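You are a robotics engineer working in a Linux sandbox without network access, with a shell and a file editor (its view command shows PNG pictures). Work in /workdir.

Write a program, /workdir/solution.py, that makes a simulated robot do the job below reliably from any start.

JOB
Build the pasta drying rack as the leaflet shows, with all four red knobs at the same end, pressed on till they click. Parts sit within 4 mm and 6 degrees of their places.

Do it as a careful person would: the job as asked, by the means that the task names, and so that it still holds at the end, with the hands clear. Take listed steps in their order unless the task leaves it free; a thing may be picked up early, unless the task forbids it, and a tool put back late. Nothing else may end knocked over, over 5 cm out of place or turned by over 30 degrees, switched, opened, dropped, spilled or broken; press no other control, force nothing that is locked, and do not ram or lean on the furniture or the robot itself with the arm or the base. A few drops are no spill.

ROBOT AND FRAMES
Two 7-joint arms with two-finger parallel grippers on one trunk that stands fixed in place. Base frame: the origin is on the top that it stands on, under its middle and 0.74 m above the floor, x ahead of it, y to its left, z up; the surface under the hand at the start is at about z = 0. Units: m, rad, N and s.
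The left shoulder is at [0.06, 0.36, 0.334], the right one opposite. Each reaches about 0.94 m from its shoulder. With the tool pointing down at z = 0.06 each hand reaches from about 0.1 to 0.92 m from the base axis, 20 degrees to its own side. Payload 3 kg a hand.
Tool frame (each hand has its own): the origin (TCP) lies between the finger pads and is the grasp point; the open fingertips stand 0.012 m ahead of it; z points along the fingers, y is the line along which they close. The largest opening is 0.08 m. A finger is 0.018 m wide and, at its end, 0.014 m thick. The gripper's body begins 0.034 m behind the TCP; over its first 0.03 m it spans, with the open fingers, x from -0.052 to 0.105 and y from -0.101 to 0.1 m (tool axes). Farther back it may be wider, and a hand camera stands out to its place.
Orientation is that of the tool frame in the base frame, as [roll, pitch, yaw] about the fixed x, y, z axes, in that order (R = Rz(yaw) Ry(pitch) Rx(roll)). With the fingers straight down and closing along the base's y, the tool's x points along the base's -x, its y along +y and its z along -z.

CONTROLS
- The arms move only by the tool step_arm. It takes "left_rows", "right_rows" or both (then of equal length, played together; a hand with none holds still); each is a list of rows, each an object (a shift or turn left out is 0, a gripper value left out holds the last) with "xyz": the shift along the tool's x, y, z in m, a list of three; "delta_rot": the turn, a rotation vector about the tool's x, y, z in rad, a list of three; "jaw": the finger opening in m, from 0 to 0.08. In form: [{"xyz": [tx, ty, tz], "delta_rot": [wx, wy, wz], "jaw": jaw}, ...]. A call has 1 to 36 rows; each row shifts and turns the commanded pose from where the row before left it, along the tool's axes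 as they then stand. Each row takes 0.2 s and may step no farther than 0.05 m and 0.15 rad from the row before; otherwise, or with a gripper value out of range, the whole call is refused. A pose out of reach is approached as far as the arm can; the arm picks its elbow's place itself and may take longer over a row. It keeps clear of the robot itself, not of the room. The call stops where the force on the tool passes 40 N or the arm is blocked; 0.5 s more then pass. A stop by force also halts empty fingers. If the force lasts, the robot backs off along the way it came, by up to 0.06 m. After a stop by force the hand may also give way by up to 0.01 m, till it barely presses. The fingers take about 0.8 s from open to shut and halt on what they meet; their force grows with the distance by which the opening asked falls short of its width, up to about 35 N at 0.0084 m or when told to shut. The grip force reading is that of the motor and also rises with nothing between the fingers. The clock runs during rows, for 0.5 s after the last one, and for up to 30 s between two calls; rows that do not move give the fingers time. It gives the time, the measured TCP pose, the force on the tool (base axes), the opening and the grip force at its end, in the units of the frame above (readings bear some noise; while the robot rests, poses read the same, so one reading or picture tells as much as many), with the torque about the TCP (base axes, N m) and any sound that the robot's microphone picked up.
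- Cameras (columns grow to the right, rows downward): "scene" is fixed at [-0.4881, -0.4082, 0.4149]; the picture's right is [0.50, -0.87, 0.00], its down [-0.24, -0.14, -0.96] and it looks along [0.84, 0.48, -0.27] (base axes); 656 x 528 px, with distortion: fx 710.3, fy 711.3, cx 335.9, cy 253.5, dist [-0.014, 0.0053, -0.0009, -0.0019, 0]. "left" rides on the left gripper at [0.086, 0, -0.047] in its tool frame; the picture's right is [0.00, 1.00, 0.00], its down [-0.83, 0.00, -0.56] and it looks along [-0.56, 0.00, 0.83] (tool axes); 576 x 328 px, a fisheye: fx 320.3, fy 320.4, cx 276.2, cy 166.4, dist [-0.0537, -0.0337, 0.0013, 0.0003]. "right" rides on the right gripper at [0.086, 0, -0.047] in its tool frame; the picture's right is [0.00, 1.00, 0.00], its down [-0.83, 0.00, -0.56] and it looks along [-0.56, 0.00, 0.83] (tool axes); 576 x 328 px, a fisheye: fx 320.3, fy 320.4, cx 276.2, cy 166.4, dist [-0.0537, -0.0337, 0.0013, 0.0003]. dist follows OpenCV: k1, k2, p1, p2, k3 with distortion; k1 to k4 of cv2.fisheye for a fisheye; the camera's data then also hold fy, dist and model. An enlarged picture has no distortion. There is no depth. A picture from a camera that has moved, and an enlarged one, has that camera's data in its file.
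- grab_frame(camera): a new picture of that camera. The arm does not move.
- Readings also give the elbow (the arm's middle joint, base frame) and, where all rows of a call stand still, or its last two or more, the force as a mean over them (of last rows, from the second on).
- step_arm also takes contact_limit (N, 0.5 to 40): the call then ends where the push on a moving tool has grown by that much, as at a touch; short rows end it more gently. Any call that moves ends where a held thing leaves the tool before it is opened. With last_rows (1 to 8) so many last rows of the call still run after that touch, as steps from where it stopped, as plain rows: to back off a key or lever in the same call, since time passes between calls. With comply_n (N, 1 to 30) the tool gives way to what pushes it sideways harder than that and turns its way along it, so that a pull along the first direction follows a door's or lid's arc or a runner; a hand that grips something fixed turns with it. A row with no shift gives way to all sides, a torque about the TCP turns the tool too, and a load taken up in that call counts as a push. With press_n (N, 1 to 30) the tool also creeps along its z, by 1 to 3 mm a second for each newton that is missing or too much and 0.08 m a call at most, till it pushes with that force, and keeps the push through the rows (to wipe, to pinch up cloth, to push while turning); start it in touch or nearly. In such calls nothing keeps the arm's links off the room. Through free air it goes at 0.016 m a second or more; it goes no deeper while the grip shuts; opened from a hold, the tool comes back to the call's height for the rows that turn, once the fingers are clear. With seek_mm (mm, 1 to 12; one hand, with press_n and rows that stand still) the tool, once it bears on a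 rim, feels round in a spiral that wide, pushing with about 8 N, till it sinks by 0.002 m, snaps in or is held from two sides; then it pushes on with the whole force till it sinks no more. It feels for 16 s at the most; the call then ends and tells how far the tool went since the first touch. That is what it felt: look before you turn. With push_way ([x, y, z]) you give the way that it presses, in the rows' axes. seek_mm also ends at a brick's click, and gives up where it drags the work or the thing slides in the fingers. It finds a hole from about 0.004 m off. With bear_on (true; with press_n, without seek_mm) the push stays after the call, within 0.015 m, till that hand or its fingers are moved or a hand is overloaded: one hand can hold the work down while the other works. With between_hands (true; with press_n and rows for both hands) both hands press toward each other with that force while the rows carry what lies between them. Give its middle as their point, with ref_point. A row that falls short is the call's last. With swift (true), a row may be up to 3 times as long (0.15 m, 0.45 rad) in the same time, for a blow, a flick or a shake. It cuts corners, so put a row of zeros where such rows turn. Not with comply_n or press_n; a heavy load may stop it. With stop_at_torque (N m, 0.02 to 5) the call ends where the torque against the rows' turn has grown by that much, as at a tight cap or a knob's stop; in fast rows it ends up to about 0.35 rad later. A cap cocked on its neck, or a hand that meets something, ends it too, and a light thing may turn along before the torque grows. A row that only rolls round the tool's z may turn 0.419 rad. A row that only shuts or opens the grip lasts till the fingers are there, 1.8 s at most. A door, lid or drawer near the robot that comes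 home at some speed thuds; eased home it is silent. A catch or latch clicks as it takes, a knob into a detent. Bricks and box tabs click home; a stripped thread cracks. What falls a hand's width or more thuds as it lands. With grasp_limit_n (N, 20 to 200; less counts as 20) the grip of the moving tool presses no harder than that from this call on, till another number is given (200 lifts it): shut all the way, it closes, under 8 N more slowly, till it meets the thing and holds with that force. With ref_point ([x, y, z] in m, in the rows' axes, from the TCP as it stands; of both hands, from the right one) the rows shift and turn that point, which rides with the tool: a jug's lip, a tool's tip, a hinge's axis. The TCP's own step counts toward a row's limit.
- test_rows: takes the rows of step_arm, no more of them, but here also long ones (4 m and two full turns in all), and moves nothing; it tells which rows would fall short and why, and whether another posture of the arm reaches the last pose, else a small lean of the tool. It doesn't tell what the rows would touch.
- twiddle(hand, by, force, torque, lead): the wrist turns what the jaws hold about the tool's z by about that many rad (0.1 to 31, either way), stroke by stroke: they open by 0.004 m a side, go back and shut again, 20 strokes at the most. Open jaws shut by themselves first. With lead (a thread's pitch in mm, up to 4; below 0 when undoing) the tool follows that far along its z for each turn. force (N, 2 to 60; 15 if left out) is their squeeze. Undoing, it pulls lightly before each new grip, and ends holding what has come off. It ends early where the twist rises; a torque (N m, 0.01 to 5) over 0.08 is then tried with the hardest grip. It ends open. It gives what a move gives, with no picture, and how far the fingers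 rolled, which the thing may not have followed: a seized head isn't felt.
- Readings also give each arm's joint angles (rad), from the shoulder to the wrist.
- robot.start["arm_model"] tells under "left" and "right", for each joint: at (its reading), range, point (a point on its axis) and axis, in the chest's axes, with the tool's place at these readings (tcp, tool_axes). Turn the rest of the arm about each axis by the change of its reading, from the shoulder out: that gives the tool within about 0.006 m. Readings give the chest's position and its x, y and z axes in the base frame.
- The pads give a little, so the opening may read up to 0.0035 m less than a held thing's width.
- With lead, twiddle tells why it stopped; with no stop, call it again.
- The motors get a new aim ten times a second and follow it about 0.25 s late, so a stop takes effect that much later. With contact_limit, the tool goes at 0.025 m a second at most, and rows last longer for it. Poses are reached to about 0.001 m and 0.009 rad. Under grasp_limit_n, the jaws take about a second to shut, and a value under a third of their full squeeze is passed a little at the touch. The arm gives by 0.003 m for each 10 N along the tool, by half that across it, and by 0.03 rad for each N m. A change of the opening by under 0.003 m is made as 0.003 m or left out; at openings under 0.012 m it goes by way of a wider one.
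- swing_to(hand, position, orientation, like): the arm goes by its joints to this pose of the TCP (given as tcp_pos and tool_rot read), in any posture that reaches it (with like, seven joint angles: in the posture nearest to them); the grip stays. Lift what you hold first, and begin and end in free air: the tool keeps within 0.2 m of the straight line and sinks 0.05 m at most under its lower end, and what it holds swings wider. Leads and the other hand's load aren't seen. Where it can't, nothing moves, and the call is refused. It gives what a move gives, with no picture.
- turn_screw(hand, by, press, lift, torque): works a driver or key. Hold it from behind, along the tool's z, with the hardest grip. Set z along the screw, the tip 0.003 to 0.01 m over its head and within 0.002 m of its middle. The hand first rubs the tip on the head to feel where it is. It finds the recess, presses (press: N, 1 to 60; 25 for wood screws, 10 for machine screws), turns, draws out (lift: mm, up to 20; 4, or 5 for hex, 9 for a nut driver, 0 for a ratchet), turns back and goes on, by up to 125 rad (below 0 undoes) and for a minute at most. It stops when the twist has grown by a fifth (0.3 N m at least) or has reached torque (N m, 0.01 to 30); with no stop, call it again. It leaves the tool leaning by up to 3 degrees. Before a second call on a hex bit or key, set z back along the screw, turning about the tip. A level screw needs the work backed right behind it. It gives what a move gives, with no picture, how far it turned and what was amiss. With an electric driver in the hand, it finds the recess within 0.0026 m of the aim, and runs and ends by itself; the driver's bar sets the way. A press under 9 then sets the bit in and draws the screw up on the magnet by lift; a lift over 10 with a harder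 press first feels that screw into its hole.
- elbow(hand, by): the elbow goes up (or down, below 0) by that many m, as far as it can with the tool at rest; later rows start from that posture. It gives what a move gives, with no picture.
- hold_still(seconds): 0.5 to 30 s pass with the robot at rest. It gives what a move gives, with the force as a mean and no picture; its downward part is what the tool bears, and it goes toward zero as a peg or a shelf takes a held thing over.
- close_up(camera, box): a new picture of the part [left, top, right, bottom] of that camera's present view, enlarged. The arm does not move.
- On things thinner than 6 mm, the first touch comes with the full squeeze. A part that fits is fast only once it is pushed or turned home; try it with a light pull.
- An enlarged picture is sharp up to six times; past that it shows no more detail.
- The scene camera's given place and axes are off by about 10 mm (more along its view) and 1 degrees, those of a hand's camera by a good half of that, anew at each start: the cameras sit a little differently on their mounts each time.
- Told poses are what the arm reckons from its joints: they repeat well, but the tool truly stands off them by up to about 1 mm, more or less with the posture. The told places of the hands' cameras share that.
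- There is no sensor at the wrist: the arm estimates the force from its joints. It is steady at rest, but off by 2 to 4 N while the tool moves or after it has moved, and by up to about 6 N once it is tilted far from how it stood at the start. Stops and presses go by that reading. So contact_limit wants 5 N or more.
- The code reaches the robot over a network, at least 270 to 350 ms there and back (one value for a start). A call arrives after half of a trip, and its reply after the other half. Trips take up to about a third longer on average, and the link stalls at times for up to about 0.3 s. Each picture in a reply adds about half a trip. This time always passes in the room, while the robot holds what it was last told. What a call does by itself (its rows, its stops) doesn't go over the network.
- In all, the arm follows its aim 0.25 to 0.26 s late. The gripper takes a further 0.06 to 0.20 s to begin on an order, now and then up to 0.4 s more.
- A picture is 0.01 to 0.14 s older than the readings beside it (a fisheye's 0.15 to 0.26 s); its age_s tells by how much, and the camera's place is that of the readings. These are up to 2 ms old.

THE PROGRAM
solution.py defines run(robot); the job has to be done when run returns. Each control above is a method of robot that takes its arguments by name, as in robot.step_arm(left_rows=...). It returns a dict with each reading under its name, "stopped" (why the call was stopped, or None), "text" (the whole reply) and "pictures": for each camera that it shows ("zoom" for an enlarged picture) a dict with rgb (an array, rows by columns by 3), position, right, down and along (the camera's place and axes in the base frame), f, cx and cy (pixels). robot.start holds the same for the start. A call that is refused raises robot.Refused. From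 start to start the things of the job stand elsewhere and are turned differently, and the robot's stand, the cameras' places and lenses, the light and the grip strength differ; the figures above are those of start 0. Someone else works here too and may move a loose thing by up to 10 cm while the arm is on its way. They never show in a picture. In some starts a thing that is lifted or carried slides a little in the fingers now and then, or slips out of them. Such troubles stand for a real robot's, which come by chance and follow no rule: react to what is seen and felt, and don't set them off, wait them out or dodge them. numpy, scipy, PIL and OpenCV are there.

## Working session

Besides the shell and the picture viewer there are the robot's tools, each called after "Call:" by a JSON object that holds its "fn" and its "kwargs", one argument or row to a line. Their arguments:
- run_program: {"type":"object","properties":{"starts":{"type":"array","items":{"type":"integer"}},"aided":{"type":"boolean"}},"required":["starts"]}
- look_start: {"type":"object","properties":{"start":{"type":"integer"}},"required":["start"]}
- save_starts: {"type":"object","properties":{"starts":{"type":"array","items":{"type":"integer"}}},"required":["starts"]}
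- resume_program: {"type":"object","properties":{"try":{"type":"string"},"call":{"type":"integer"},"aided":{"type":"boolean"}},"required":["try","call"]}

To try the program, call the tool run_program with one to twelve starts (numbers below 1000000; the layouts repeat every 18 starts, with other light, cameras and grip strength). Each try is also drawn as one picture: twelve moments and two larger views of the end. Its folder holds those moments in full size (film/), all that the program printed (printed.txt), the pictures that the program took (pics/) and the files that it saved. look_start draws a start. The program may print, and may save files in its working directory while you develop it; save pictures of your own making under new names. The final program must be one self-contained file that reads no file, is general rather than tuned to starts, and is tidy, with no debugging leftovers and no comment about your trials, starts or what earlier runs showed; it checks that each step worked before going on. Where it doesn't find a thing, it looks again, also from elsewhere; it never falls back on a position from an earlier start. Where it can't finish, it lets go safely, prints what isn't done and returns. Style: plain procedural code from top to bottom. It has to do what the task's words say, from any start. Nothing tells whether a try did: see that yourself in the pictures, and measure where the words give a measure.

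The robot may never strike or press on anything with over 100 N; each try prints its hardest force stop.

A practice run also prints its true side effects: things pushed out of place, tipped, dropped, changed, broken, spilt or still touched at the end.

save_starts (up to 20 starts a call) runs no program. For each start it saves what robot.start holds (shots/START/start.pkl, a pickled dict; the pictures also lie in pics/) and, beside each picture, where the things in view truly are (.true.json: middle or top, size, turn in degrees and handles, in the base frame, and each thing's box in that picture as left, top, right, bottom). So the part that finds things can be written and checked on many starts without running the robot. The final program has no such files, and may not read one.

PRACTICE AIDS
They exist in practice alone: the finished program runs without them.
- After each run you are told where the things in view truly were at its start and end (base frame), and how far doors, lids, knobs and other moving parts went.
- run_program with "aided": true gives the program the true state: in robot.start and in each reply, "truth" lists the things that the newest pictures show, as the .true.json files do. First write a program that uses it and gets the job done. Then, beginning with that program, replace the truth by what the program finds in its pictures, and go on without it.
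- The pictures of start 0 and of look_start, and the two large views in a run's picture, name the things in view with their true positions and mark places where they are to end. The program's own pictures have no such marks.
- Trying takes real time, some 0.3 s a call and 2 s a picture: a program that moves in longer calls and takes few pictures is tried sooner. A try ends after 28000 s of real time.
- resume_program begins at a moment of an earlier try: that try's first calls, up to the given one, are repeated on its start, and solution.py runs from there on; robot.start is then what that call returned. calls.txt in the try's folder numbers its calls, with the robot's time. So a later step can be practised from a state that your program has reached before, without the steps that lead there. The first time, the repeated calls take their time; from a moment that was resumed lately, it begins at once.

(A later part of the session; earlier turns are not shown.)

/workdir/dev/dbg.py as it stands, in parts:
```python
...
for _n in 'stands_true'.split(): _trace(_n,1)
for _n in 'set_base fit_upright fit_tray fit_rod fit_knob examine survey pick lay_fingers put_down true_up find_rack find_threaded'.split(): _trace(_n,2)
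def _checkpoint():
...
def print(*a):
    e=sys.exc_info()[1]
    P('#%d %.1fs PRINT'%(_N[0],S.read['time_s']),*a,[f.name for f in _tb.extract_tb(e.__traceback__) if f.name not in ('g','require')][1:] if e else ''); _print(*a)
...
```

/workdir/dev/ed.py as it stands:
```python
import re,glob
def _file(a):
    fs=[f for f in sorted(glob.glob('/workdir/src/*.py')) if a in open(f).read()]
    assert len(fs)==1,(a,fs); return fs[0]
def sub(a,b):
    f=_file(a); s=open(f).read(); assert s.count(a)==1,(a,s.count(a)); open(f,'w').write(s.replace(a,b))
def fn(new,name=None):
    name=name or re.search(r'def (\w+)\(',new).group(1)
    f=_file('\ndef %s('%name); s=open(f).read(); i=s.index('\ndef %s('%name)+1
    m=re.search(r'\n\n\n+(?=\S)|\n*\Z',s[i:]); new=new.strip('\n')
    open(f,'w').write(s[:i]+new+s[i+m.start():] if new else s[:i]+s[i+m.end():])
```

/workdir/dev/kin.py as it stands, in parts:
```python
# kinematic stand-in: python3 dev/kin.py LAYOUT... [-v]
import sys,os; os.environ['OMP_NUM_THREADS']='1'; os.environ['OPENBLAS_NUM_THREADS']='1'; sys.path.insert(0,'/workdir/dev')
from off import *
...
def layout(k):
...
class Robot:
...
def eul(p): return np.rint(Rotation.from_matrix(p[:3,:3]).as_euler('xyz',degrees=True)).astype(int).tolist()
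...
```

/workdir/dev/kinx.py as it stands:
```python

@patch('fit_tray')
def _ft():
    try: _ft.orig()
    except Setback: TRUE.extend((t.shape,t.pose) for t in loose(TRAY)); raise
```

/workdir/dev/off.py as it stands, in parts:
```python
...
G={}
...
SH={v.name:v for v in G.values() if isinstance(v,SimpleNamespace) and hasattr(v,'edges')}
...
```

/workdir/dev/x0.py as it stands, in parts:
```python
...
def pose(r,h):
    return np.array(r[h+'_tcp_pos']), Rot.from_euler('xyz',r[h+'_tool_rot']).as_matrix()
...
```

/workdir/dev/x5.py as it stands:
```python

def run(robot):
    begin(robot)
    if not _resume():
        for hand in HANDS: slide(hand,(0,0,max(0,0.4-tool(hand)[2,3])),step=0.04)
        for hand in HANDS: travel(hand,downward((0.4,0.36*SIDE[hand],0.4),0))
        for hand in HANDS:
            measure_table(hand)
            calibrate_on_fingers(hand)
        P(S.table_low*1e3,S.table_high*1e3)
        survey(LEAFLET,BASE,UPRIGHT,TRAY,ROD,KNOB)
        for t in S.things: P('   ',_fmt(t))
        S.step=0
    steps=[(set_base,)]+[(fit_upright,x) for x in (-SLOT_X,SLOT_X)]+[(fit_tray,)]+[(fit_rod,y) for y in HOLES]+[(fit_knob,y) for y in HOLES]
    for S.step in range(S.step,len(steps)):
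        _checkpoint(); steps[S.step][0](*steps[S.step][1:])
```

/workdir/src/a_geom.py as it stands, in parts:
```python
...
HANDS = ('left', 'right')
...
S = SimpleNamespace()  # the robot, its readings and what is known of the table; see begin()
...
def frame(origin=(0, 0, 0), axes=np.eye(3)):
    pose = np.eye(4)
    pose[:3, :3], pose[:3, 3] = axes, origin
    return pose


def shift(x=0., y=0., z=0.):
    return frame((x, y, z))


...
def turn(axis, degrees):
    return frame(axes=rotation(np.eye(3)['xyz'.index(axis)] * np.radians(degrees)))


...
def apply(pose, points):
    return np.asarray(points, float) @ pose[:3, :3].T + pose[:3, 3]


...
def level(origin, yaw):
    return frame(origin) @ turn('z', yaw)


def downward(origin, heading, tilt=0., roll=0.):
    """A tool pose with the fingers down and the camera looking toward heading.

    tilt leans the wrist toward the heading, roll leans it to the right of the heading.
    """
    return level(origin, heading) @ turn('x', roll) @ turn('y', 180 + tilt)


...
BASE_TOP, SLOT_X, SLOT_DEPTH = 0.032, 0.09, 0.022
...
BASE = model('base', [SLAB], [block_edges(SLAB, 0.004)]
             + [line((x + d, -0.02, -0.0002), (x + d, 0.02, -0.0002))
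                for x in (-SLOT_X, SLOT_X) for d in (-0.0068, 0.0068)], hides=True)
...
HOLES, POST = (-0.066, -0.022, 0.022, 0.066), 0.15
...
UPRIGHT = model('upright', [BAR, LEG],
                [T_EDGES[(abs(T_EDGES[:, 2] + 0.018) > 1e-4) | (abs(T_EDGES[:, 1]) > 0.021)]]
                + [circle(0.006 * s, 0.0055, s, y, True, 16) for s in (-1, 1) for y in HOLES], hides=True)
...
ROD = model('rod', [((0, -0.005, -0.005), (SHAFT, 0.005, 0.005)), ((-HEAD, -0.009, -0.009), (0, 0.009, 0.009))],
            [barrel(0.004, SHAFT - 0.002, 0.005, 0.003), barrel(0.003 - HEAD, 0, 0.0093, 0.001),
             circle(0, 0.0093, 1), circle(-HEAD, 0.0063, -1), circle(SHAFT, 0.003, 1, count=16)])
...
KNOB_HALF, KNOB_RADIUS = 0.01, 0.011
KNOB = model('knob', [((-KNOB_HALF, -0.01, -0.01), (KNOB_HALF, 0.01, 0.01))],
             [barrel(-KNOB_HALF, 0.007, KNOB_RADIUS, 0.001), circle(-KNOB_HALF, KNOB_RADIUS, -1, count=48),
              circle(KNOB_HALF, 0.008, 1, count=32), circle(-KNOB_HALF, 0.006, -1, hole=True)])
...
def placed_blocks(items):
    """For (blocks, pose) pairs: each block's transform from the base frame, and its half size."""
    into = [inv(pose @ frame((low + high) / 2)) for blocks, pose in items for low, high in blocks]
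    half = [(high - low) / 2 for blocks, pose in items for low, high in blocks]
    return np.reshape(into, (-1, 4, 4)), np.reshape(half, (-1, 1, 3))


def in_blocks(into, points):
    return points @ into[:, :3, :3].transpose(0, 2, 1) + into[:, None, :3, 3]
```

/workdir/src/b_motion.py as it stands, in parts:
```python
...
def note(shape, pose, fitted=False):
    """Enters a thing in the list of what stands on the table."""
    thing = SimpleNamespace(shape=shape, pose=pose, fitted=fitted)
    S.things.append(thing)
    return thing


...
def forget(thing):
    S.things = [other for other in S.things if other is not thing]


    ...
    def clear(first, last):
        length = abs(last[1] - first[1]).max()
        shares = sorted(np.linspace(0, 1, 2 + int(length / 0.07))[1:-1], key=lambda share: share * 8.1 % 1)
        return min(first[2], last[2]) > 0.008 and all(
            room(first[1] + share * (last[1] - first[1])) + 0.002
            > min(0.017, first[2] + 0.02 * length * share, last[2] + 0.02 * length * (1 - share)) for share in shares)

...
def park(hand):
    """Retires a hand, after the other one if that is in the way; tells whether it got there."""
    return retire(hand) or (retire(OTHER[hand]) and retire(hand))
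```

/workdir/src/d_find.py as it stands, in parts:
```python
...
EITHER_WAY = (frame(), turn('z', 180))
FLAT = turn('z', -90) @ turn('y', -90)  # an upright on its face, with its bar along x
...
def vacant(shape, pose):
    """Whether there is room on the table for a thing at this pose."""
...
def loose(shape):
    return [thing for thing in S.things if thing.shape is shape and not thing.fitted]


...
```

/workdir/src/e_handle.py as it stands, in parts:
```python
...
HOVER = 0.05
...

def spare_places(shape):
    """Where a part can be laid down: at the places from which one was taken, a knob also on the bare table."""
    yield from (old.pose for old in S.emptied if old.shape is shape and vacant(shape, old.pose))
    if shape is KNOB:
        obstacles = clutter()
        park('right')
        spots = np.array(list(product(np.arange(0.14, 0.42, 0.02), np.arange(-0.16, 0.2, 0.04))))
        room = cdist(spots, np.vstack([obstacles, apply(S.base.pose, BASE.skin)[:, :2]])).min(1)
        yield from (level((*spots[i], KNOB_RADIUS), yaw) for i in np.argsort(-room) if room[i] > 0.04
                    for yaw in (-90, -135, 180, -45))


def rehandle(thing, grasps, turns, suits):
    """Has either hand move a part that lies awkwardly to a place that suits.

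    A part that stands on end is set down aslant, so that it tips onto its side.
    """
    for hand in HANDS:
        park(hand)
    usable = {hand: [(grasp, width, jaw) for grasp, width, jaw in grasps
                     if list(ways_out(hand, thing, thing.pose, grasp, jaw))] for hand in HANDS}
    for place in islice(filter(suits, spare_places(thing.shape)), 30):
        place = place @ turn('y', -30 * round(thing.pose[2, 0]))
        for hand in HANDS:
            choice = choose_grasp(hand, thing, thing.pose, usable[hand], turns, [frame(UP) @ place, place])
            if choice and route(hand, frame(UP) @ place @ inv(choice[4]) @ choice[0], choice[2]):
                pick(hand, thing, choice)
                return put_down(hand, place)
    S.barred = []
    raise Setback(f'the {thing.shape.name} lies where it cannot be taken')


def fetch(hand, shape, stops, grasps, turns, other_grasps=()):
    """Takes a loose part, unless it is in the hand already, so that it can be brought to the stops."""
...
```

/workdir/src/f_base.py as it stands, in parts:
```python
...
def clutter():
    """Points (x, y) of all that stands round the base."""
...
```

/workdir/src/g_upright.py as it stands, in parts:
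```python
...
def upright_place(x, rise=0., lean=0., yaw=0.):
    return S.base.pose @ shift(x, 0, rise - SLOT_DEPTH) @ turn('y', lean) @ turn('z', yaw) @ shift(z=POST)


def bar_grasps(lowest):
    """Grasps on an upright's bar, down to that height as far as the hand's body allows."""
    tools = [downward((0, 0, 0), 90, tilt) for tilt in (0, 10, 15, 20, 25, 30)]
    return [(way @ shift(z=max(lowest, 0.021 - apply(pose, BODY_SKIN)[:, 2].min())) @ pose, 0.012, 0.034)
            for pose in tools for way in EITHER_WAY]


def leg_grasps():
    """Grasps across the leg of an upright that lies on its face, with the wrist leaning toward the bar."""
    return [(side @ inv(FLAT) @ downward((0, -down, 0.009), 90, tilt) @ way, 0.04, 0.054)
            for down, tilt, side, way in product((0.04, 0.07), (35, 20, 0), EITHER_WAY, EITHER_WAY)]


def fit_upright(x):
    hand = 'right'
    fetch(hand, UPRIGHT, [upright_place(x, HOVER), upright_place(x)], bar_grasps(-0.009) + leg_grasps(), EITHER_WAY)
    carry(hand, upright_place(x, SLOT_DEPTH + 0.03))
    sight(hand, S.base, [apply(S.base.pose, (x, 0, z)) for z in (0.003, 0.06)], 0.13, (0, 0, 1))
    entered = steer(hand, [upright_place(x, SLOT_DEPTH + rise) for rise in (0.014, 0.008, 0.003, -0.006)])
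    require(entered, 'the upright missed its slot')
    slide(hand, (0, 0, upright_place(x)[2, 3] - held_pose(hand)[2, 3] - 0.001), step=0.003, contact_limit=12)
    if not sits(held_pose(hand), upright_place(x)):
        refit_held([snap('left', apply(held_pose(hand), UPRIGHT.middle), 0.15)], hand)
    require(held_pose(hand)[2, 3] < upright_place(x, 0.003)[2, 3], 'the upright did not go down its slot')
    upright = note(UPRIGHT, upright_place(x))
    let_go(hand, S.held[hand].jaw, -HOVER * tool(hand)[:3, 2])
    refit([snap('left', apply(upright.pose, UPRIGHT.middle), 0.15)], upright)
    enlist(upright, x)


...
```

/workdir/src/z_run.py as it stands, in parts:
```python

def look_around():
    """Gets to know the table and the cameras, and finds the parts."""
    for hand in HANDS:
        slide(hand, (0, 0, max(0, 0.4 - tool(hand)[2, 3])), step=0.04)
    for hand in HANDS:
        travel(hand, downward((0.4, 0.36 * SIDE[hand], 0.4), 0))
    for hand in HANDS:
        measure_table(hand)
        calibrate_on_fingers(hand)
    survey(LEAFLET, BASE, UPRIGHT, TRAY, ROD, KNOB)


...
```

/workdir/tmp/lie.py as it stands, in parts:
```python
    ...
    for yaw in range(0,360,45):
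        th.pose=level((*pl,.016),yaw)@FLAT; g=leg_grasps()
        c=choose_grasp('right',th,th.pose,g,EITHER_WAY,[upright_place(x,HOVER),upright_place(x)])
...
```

View /workdir/tmp/m.png

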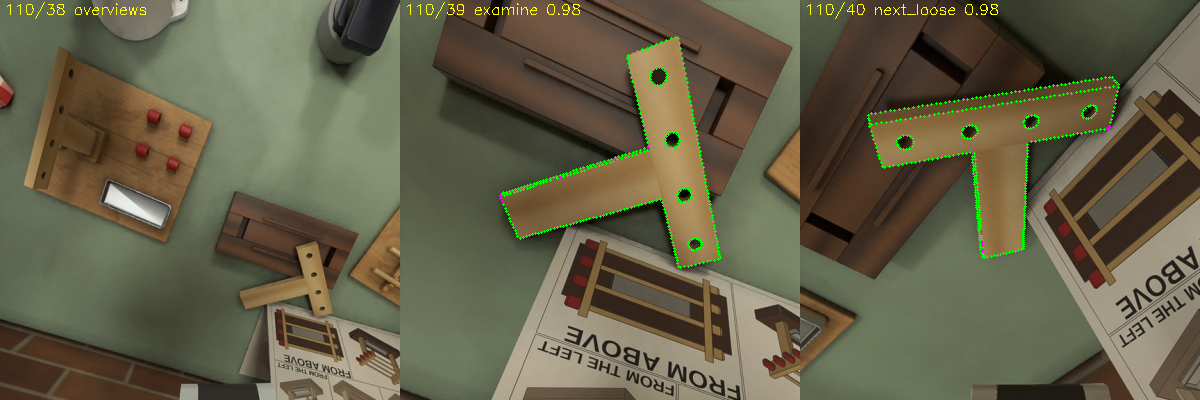

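```bash
cd /workdir && cat > tmp/e5.py <<'EOF'
import sys; sys.path.insert(0,'/workdir/dev')
from ed import *
fn('''
def spare_places(shape):
    """Where a part can be laid down: at the places from which one was taken, or on the bare table."""
    lies = {'knob': shift(z=KNOB_RADIUS), 'upright': shift(0, 0.046, 0.006) @ FLAT, 'tray': frame()}
    if shape is not UPRIGHT:
        yield from (old.pose for old in S.emptied if old.shape is shape and vacant(shape, old.pose))
    if shape is not ROD:
        obstacles = clutter()
        park('right')
        spots = np.array(list(product(np.arange(0.14, 0.42, 0.02), np.arange(-0.16, 0.2, 0.04), [0])))
        room = cdist(spots[:, :2], np.vstack([obstacles, apply(S.base.pose, BASE.skin)[:, :2]])).min(1)
        yield from (level(spots[i], yaw) @ lies[shape.name] for i in np.argsort(-room)
                    if room[i] > 0.03 + 0.6 * shape.radius for yaw in (-90, -135, 180, -45, 135, 0, 90, 45))
''')
sub("    A part that stands on end is set down aslant","    A knob that stands on end is set down aslant")
sub("turn('y', -30 * round(thing.pose[2, 0]))","turn('y', -30 * round(thing.pose[2, 0]) * (thing.shape is KNOB))")
fn('''
def flat_grasps(spots, tilts):
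    """Grasps on an upright that lies on its face, at spots (along the bar, down the leg), across the bar or the leg."""
    widths = {spot: 0.036 if spot[0] else 0.04 for spot in spots}
    return [(side @ inv(FLAT) @ downward((along, -down, 0.009), 0 if along else 90, tilt) @ way, width, width + 0.014)
            for ((along, down), width), tilt, side, way in product(widths.items(), tilts, EITHER_WAY, EITHER_WAY)]
''','leg_grasps')
sub('''    fetch(hand, UPRIGHT, [upright_place(x, HOVER), upright_place(x)], bar_grasps(-0.009) + leg_grasps(), EITHER_WAY)
''','''    on_leg, on_bar = [(0, 0.04 + 0.03 * n) for n in range(4)], [(along, 0) for along in (0.04, -0.04, 0.07, -0.07)]
    grasps = bar_grasps(-0.009) + flat_grasps(on_leg[:2], (35, 20, 0))
    anyhow = flat_grasps(on_leg + on_bar, (0, 25, -25))
    fetch(hand, UPRIGHT, [upright_place(x, HOVER), upright_place(x)], grasps, EITHER_WAY, anyhow)
''')
EOF
python3 tmp/e5.py; sed -n 60,120p dev/kin.py | cut -c1-260; cat tmp/lie.py | head -30
```

```text
def _(pictures,shape,*a,**k): return [note(sh,p) for sh,p in TRUE if sh is shape and G['missing'](sh) and not any(t.shape is sh and norm(t.pose[:3,3]-p[:3,3])<.003 for t in S.things)]
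@patch('clutter')
def _():
    base=S.base; G['look_down']('right',(.3,.09,0),.39,.55)
    pts=[apply(P_,np.vstack([skin([((-a,-b,0),(a,b,.01))],.02),block_edges(((-a,-b,0),(a,b,.01)),.006)[:,:3]])) for P_,a,b in ((CUR[1],.14,.12),(CUR[2],.135,.11))]
    pts+=[apply(t.pose,t.shape.edges[::3,:3]) for t in S.things if t is not base]
    pts+=[circle(0,.085,1,count=60)[:,[1,2,0]]+S.arm[h].points[0]*(1,1,0) for h in HANDS]+[circle(0,.05,1)[:,[1,2,0]]]
    pts=np.vstack(pts); return pts[pts[:,2]<.06,:2]
@patch('close_on')
def _co(hand,thing,grasp,width,jaw,*a):
    W[0]=width
    try: _co.orig(hand,thing,grasp,width,jaw,*a)
    finally: W[0]=0
    TRUE[:]=[(s,p) for s,p in TRUE if not (s is thing.shape and norm(p[:3,3]-thing.pose[:3,3])<.003)]
@patch('put_down')
def _pd(hand,place):
    sh=S.held[hand].shape; _pd.orig(hand,place); TRUE.append((sh,place)); OUT.append('PUT%s'%np.rint([*place[:3,3]*1e3,yaw_of(place)]).astype(int).tolist())
@patch('looks_like')
def _(*a): return False
def eul(p): return np.rint(Rotation.from_matrix(p[:3,:3]).as_euler('xyz',degrees=True)).astype(int).tolist()
@patch('pick')
def _cg(hand,thing,r):
    _cg.orig(hand,thing,r)
    if r: OUT.append('%s %s%s%s'%(hand[0],thing.shape.name[0],eul(r[0]@turn('y',180)),eul(r[4])))
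    return r
G['P']=lambda *a:None; G['_fmt']=lambda a:''; G['_FLIM']=[0]; G['_resume']=lambda:False; G['_checkpoint']=lambda:None; G['print']=lambda *a:OUT.append('PRINT '+' '.join(map(str,a)))
if os.path.exists('/workdir/dev/kinx.py'): exec(open('/workdir/dev/kinx.py').read())
if 'run' not in G: exec(open('/workdir/dev/x5.py').read(),G)
G['attempt'].__kwdefaults__['tries']=4
def one(k):
    global CUR,TRUE
    CUR=layout(k); TRUE=list(CUR[0]); OUT.clear(); r=Robot(k); t=time.time()
    try: G['run'](r)
    except Setback as e: OUT.append('SETBACK %s %s'%(e,[f.name for f in traceback.extract_tb(e.__traceback__)][2:]))
    except Exception: OUT.append(traceback.format_exc())
    w={}
    for c,n in r.worst: w[n]=min(w.get(n,9),float(c))
    return '%d: %.0fs %d calls base %s %s\n   %s'%(k,time.time()-t,r.n,np.rint([*S.base.pose[:2,3]*1e3,yaw_of(S.base.pose)]) if getattr(S,'base',None) else None,w,' '.join(OUT).replace(', ',',').replace('][0,0,0]',']').replace('r k[0,0,180]','K'))
if __name__=='__main__':
    from multiprocessing import Pool
    ks=[int(a) for a in sys.argv[1:]] or range(18)
    with Pool(os.cpu_count(),maxtasksperchild=1) as p:
        for o in p.imap(one,ks): print(o,flush=True)
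import sys; sys.path.insert(0,'/workdir/dev')
from off import *
import time
state('028_start43',176); L=pics('028_start43')
for t in loose(UPRIGHT): forget(t)
ov=[p for p in L if 'overviews' in p.by or '<listcomp>' in p.by and p.n>69][:8]
ov=[p for p in L if p.n>69 and p.half==.39][:12]
print([(p.n,p.hand) for p in ov])
for k in range(3):
    t=time.time(); f=detect(ov[4*k:4*k+4],UPRIGHT); print(time.time()-t,[x.pose[:3,3] for x in f])
    for x in f: forget(x); th=x
sheet([cv2.resize(bgr(p),(400,400)) for p in ov if p.hand=='right'],3)
th=note(UPRIGHT,level((.4,-.2,.016),0)@FLAT)
for t in loose(TRAY)+loose(KNOB): forget(t)
put('left',rest_pose('left'))
for x in (SLOT_X,):
  for pl in ((.3,-.53),(.35,-.3),(.25,-.15),(.5,-.4)):
    o=[]
    for yaw in range(0,360,45):
        th.pose=level((*pl,.016),yaw)@FLAT; g=leg_grasps()
        c=choose_grasp('right',th,th.pose,g,EITHER_WAY,[upright_place(x,HOVER),upright_place(x)])
        o.append([i for i in range(len(g)) if c and g[i][0] is c[0]])
    print(pl,o)
```

```bash
cd /workdir && cat > dev/lie.py <<'EOF'
# kinematic coverage for a dropped part: python3 dev/lie.py SHAPE N layouts...
import sys; sys.path.insert(0,'/workdir/dev')
import kin; from kin import *
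import copy as cp
NAME,N=sys.argv[1],int(sys.argv[2]); SHP=SH[NAME]
def height(p):
    for P_,a,b,h in ((S.base.pose,.125,.06,.032),(kin.CUR[1],.14,.12,.01),(kin.CUR[2],.135,.11,.01)):
        l=abs(apply(inv(P_),(*p[:2],0)))
        if l[0]<a and l[1]<b: return h
    return 0
def one(k):
    kin.CUR=layout(k); kin.TRUE=list(kin.CUR[0]); r=Robot(k); G['begin'](r); rng=np.random.default_rng(k); t=time.time()
    steps=[('look_around',),('set_base',),('fit_upright',-SLOT_X),('fit_upright',SLOT_X),('fit_tray',)]+[('fit_rod',y) for y in HOLES]+[('fit_knob',y) for y in HOLES]
    n={'upright':2+k%2,'tray':4,'rod':5+k%4,'knob':9+k%4}[NAME]
    for s in steps[:n]: G[s[0]](*s[1:])
    for h in HANDS: G['park'](h)
    keep={id(v):v for v in [*SH.values(),r,S.lens]}; saved=cp.deepcopy((vars(S),kin.TRUE),dict(keep)); res=[]
    for i in range(N):
        d,kin.TRUE=cp.deepcopy(saved,dict(keep)); vars(S).update(d); OUT.clear()
        hand='left' if NAME=='rod' else 'right'
        th=max(loose(SHP),key=lambda o:norm(o.pose[:2,3]-S.arm[hand].points[0,:2])); forget(th); S.emptied.append(th)
        kin.TRUE[:]=[(s,p) for s,p in kin.TRUE if not(s is SHP and norm(p[:3,3]-th.pose[:3,3])<.003)]
        goal=apply(S.base.pose,{'upright':(steps[n][-1],0,0),'tray':(0,0,0),'rod':(-.23,steps[n][-1],0),'knob':(.156,steps[n][-1],0)}[NAME])
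        for _ in range(999):
            a=apply(th.pose,SHP.middle); c=a+(goal-a)*min(1,rng.uniform(0,1.4))+rng.normal(0,.07 if NAME=='knob' else .05,3)
            lie={'upright':shift(0,.046,.006)@FLAT,'tray':frame(),'rod':shift(-.095,0,.0093)@turn('y',1.2),'knob':shift(z=.011)@turn('y',rng.choice([0,0,0,90,-90]))}[NAME]
            p=level((*c[:2],0),rng.uniform(0,360))@lie; p=shift(z=max(height(q) for q in apply(p,SHP.skin)))@p
            into,half=placed_blocks([(o.shape.blocks,o.pose) for o in S.things])
            if vacant(SHP,p) and (half-abs(in_blocks(into,apply(p,SHP.skin)))).min(2).max()<0: break
        kin.TRUE.append((SHP,p)); note(SHP,p)
        for o in loose(SHP)[:-1]: o.fitted=True
        try: G['attempt'](G[steps[n][0]],*steps[n][1:],tries=2); res.append('ok'+'P'*sum(o.startswith('PUT') for o in OUT)+''.join('(%s)'%o[15:40] for o in OUT if o.startswith('PRINT')))
        except Setback: res.append('FAIL%s%s%s'%(np.rint(apply(inv(S.base.pose)@p,SHP.middle)*1e3).astype(int).tolist(),eul(inv(S.base.pose)@p),[o[15:] for o in OUT if o.startswith('PRINT')][-1]))
    return '%d %.0fs %s'%(k,time.time()-t,' '.join(res).replace(', ',',').replace('lies where it cannot be taken','UNTAKEABLE'))
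if __name__=='__main__':
    from multiprocessing import Pool
    with Pool(2,maxtasksperchild=1) as p:
        for o in p.imap(one,[int(a) for a in sys.argv[3:]]): print(o,flush=True)
EOF
timeout 570 python3 dev/lie.py upright 14 2 13 0 5 17 4
```

```text
2 39s ok ok ok ok ok ok ok ok ok okP ok ok ok oksolution:1133: UserWarning: Gimbal lock detected. Setting third angle to zero since it is not possible to uniquely determine all angles.
solution:1118: UserWarning: Gimbal lock detected. Setting third angle to zero since it is not possible to uniquely determine all angles.
multiprocessing.pool.RemoteTraceback: 
"""
Traceback (most recent call last):
  File "/workdir/dev/lie.py", line 32, in one
    try: G['attempt'](G[steps[n][0]],*steps[n][1:],tries=2); res.append('ok'+'P'*sum(o.startswith('PUT') for o in OUT)+''.join('(%s)'%o[15:40] for o in OUT if o.startswith('PRINT')))
         ~~~~~~~~~~~~^^^^^^^^^^^^^^^^^^^^^^^^^^^^^^^^^^^^^^
  File "solution", line 1649, in attempt
  File "solution", line 1631, in find_rack
  File "solution", line 799, in guesses
  File "solution", line 744, in rectangles
AttributeError: 'types.SimpleNamespace' object has no attribute 'centre'
"""

The above exception was the direct cause of the following exception:

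Traceback (most recent call last):
  File "/workdir/dev/lie.py", line 38, in <module>
    for o in p.imap(one,[int(a) for a in sys.argv[3:]]): print(o,flush=True)
             ~~~~~~^^^^^^^^^^^^^^^^^^^^^^^^^^^^^^^^^^^^
AttributeError: 'types.SimpleNamespace' object has no attribute 'centre'
```

```bash
cd /workdir && ls && wc -l src/*.py && cat build.sh kin.sh res.sh && cat dev/lie.py
```

```text
__pycache__
build.sh
data
dev
kin.sh
pics
res.sh
runs
shots
solution.py
src
start0
t
tmp
tr.sh
  219 src/a_geom.py
  262 src/b_motion.py
  223 src/c_vision.py
  218 src/d_find.py
  312 src/e_handle.py
   68 src/f_base.py
  284 src/g_upright.py
   20 src/y_begin.py
   78 src/z_run.py
 1684 total
#!/bin/bash
# usage: build.sh [dev/xN.py ...]  (always appends the debug wrapper)
cd /workdir && cat src/*.py "$@" dev/dbg.py > solution.py && python3 -m py_compile solution.py && wc -l solution.py
#!/bin/bash
cd /workdir; timeout 570 python3 dev/kin.py "$@" > tmp/kin.txt 2>&1
sed "s/r u\[[^ ]* //g; s/'l:slip_knob_on\/lay_fingers:things': -[012].[0-9], 'l:fit_knob\/slide_both:things': -[012].[0-9]//; s/PRINT The rack is built/OK/; s/l k\[[^ ]*/k/g; s/PUT[^ ]*/P/g" tmp/kin.txt | awk '/^[0-9]/{printf "\n%s",$0;next}{printf "%s",$0}' | cut -c1-480
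#!/bin/bash
# usage: res.sh RUN CALL [dev file] : build with the state saved at that call
cd /workdir && ./build.sh $3 && python3 - "$1" "$2" <<'X'
import sys,zlib,base64
b=open('/workdir/runs/%s/state%s.pkl'%tuple(sys.argv[1:3]),'rb').read()
open('/workdir/solution.py','a').write('_N0=%s\n_STATE=%r\n'%(sys.argv[2],base64.b64encode(zlib.compress(b))))
X
# kinematic coverage for a dropped part: python3 dev/lie.py SHAPE N layouts...
import sys; sys.path.insert(0,'/workdir/dev')
import kin; from kin import *
import copy as cp
NAME,N=sys.argv[1],int(sys.argv[2]); SHP=SH[NAME]
def height(p):
    for P_,a,b,h in ((S.base.pose,.125,.06,.032),(kin.CUR[1],.14,.12,.01),(kin.CUR[2],.135,.11,.01)):
        l=abs(apply(inv(P_),(*p[:2],0)))
        if l[0]<a and l[1]<b: return h
    return 0
def one(k):
    kin.CUR=layout(k); kin.TRUE=list(kin.CUR[0]); r=Robot(k); G['begin'](r); rng=np.random.default_rng(k); t=time.time()
    steps=[('look_around',),('set_base',),('fit_upright',-SLOT_X),('fit_upright',SLOT_X),('fit_tray',)]+[('fit_rod',y) for y in HOLES]+[('fit_knob',y) for y in HOLES]
    n={'upright':2+k%2,'tray':4,'rod':5+k%4,'knob':9+k%4}[NAME]
    for s in steps[:n]: G[s[0]](*s[1:])
    for h in HANDS: G['park'](h)
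    keep={id(v):v for v in [*SH.values(),r,S.lens]}; saved=cp.deepcopy((vars(S),kin.TRUE),dict(keep)); res=[]
    for i in range(N):
        d,kin.TRUE=cp.deepcopy(saved,dict(keep)); vars(S).update(d); OUT.clear()
        hand='left' if NAME=='rod' else 'right'
        th=max(loose(SHP),key=lambda o:norm(o.pose[:2,3]-S.arm[hand].points[0,:2])); forget(th); S.emptied.append(th)
        kin.TRUE[:]=[(s,p) for s,p in kin.TRUE if not(s is SHP and norm(p[:3,3]-th.pose[:3,3])<.003)]
        goal=apply(S.base.pose,{'upright':(steps[n][-1],0,0),'tray':(0,0,0),'rod':(-.23,steps[n][-1],0),'knob':(.156,steps[n][-1],0)}[NAME])
        for _ in range(999):
            a=apply(th.pose,SHP.middle); c=a+(goal-a)*min(1,rng.uniform(0,1.4))+rng.normal(0,.07 if NAME=='knob' else .05,3)
            lie={'upright':shift(0,.046,.006)@FLAT,'tray':frame(),'rod':shift(-.095,0,.0093)@turn('y',1.2),'knob':shift(z=.011)@turn('y',rng.choice([0,0,0,90,-90]))}[NAME]
            p=level((*c[:2],0),rng.uniform(0,360))@lie; p=shift(z=max(height(q) for q in apply(p,SHP.skin)))@p
            into,half=placed_blocks([(o.shape.blocks,o.pose) for o in S.things])
            if vacant(SHP,p) and (half-abs(in_blocks(into,apply(p,SHP.skin)))).min(2).max()<0: break
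        kin.TRUE.append((SHP,p)); note(SHP,p)
        for o in loose(SHP)[:-1]: o.fitted=True
        try: G['attempt'](G[steps[n][0]],*steps[n][1:],tries=2); res.append('ok'+'P'*sum(o.startswith('PUT') for o in OUT)+''.join('(%s)'%o[15:40] for o in OUT if o.startswith('PRINT')))
        except Setback: res.append('FAIL%s%s%s'%(np.rint(apply(inv(S.base.pose)@p,SHP.middle)*1e3).astype(int).tolist(),eul(inv(S.base.pose)@p),[o[15:] for o in OUT if o.startswith('PRINT')][-1]))
    return '%d %.0fs %s'%(k,time.time()-t,' '.join(res).replace(', ',',').replace('lies where it cannot be taken','UNTAKEABLE'))
if __name__=='__main__':
    from multiprocessing import Pool
    with Pool(2,maxtasksperchild=1) as p:
        for o in p.imap(one,[int(a) for a in sys.argv[3:]]): print(o,flush=True)
```

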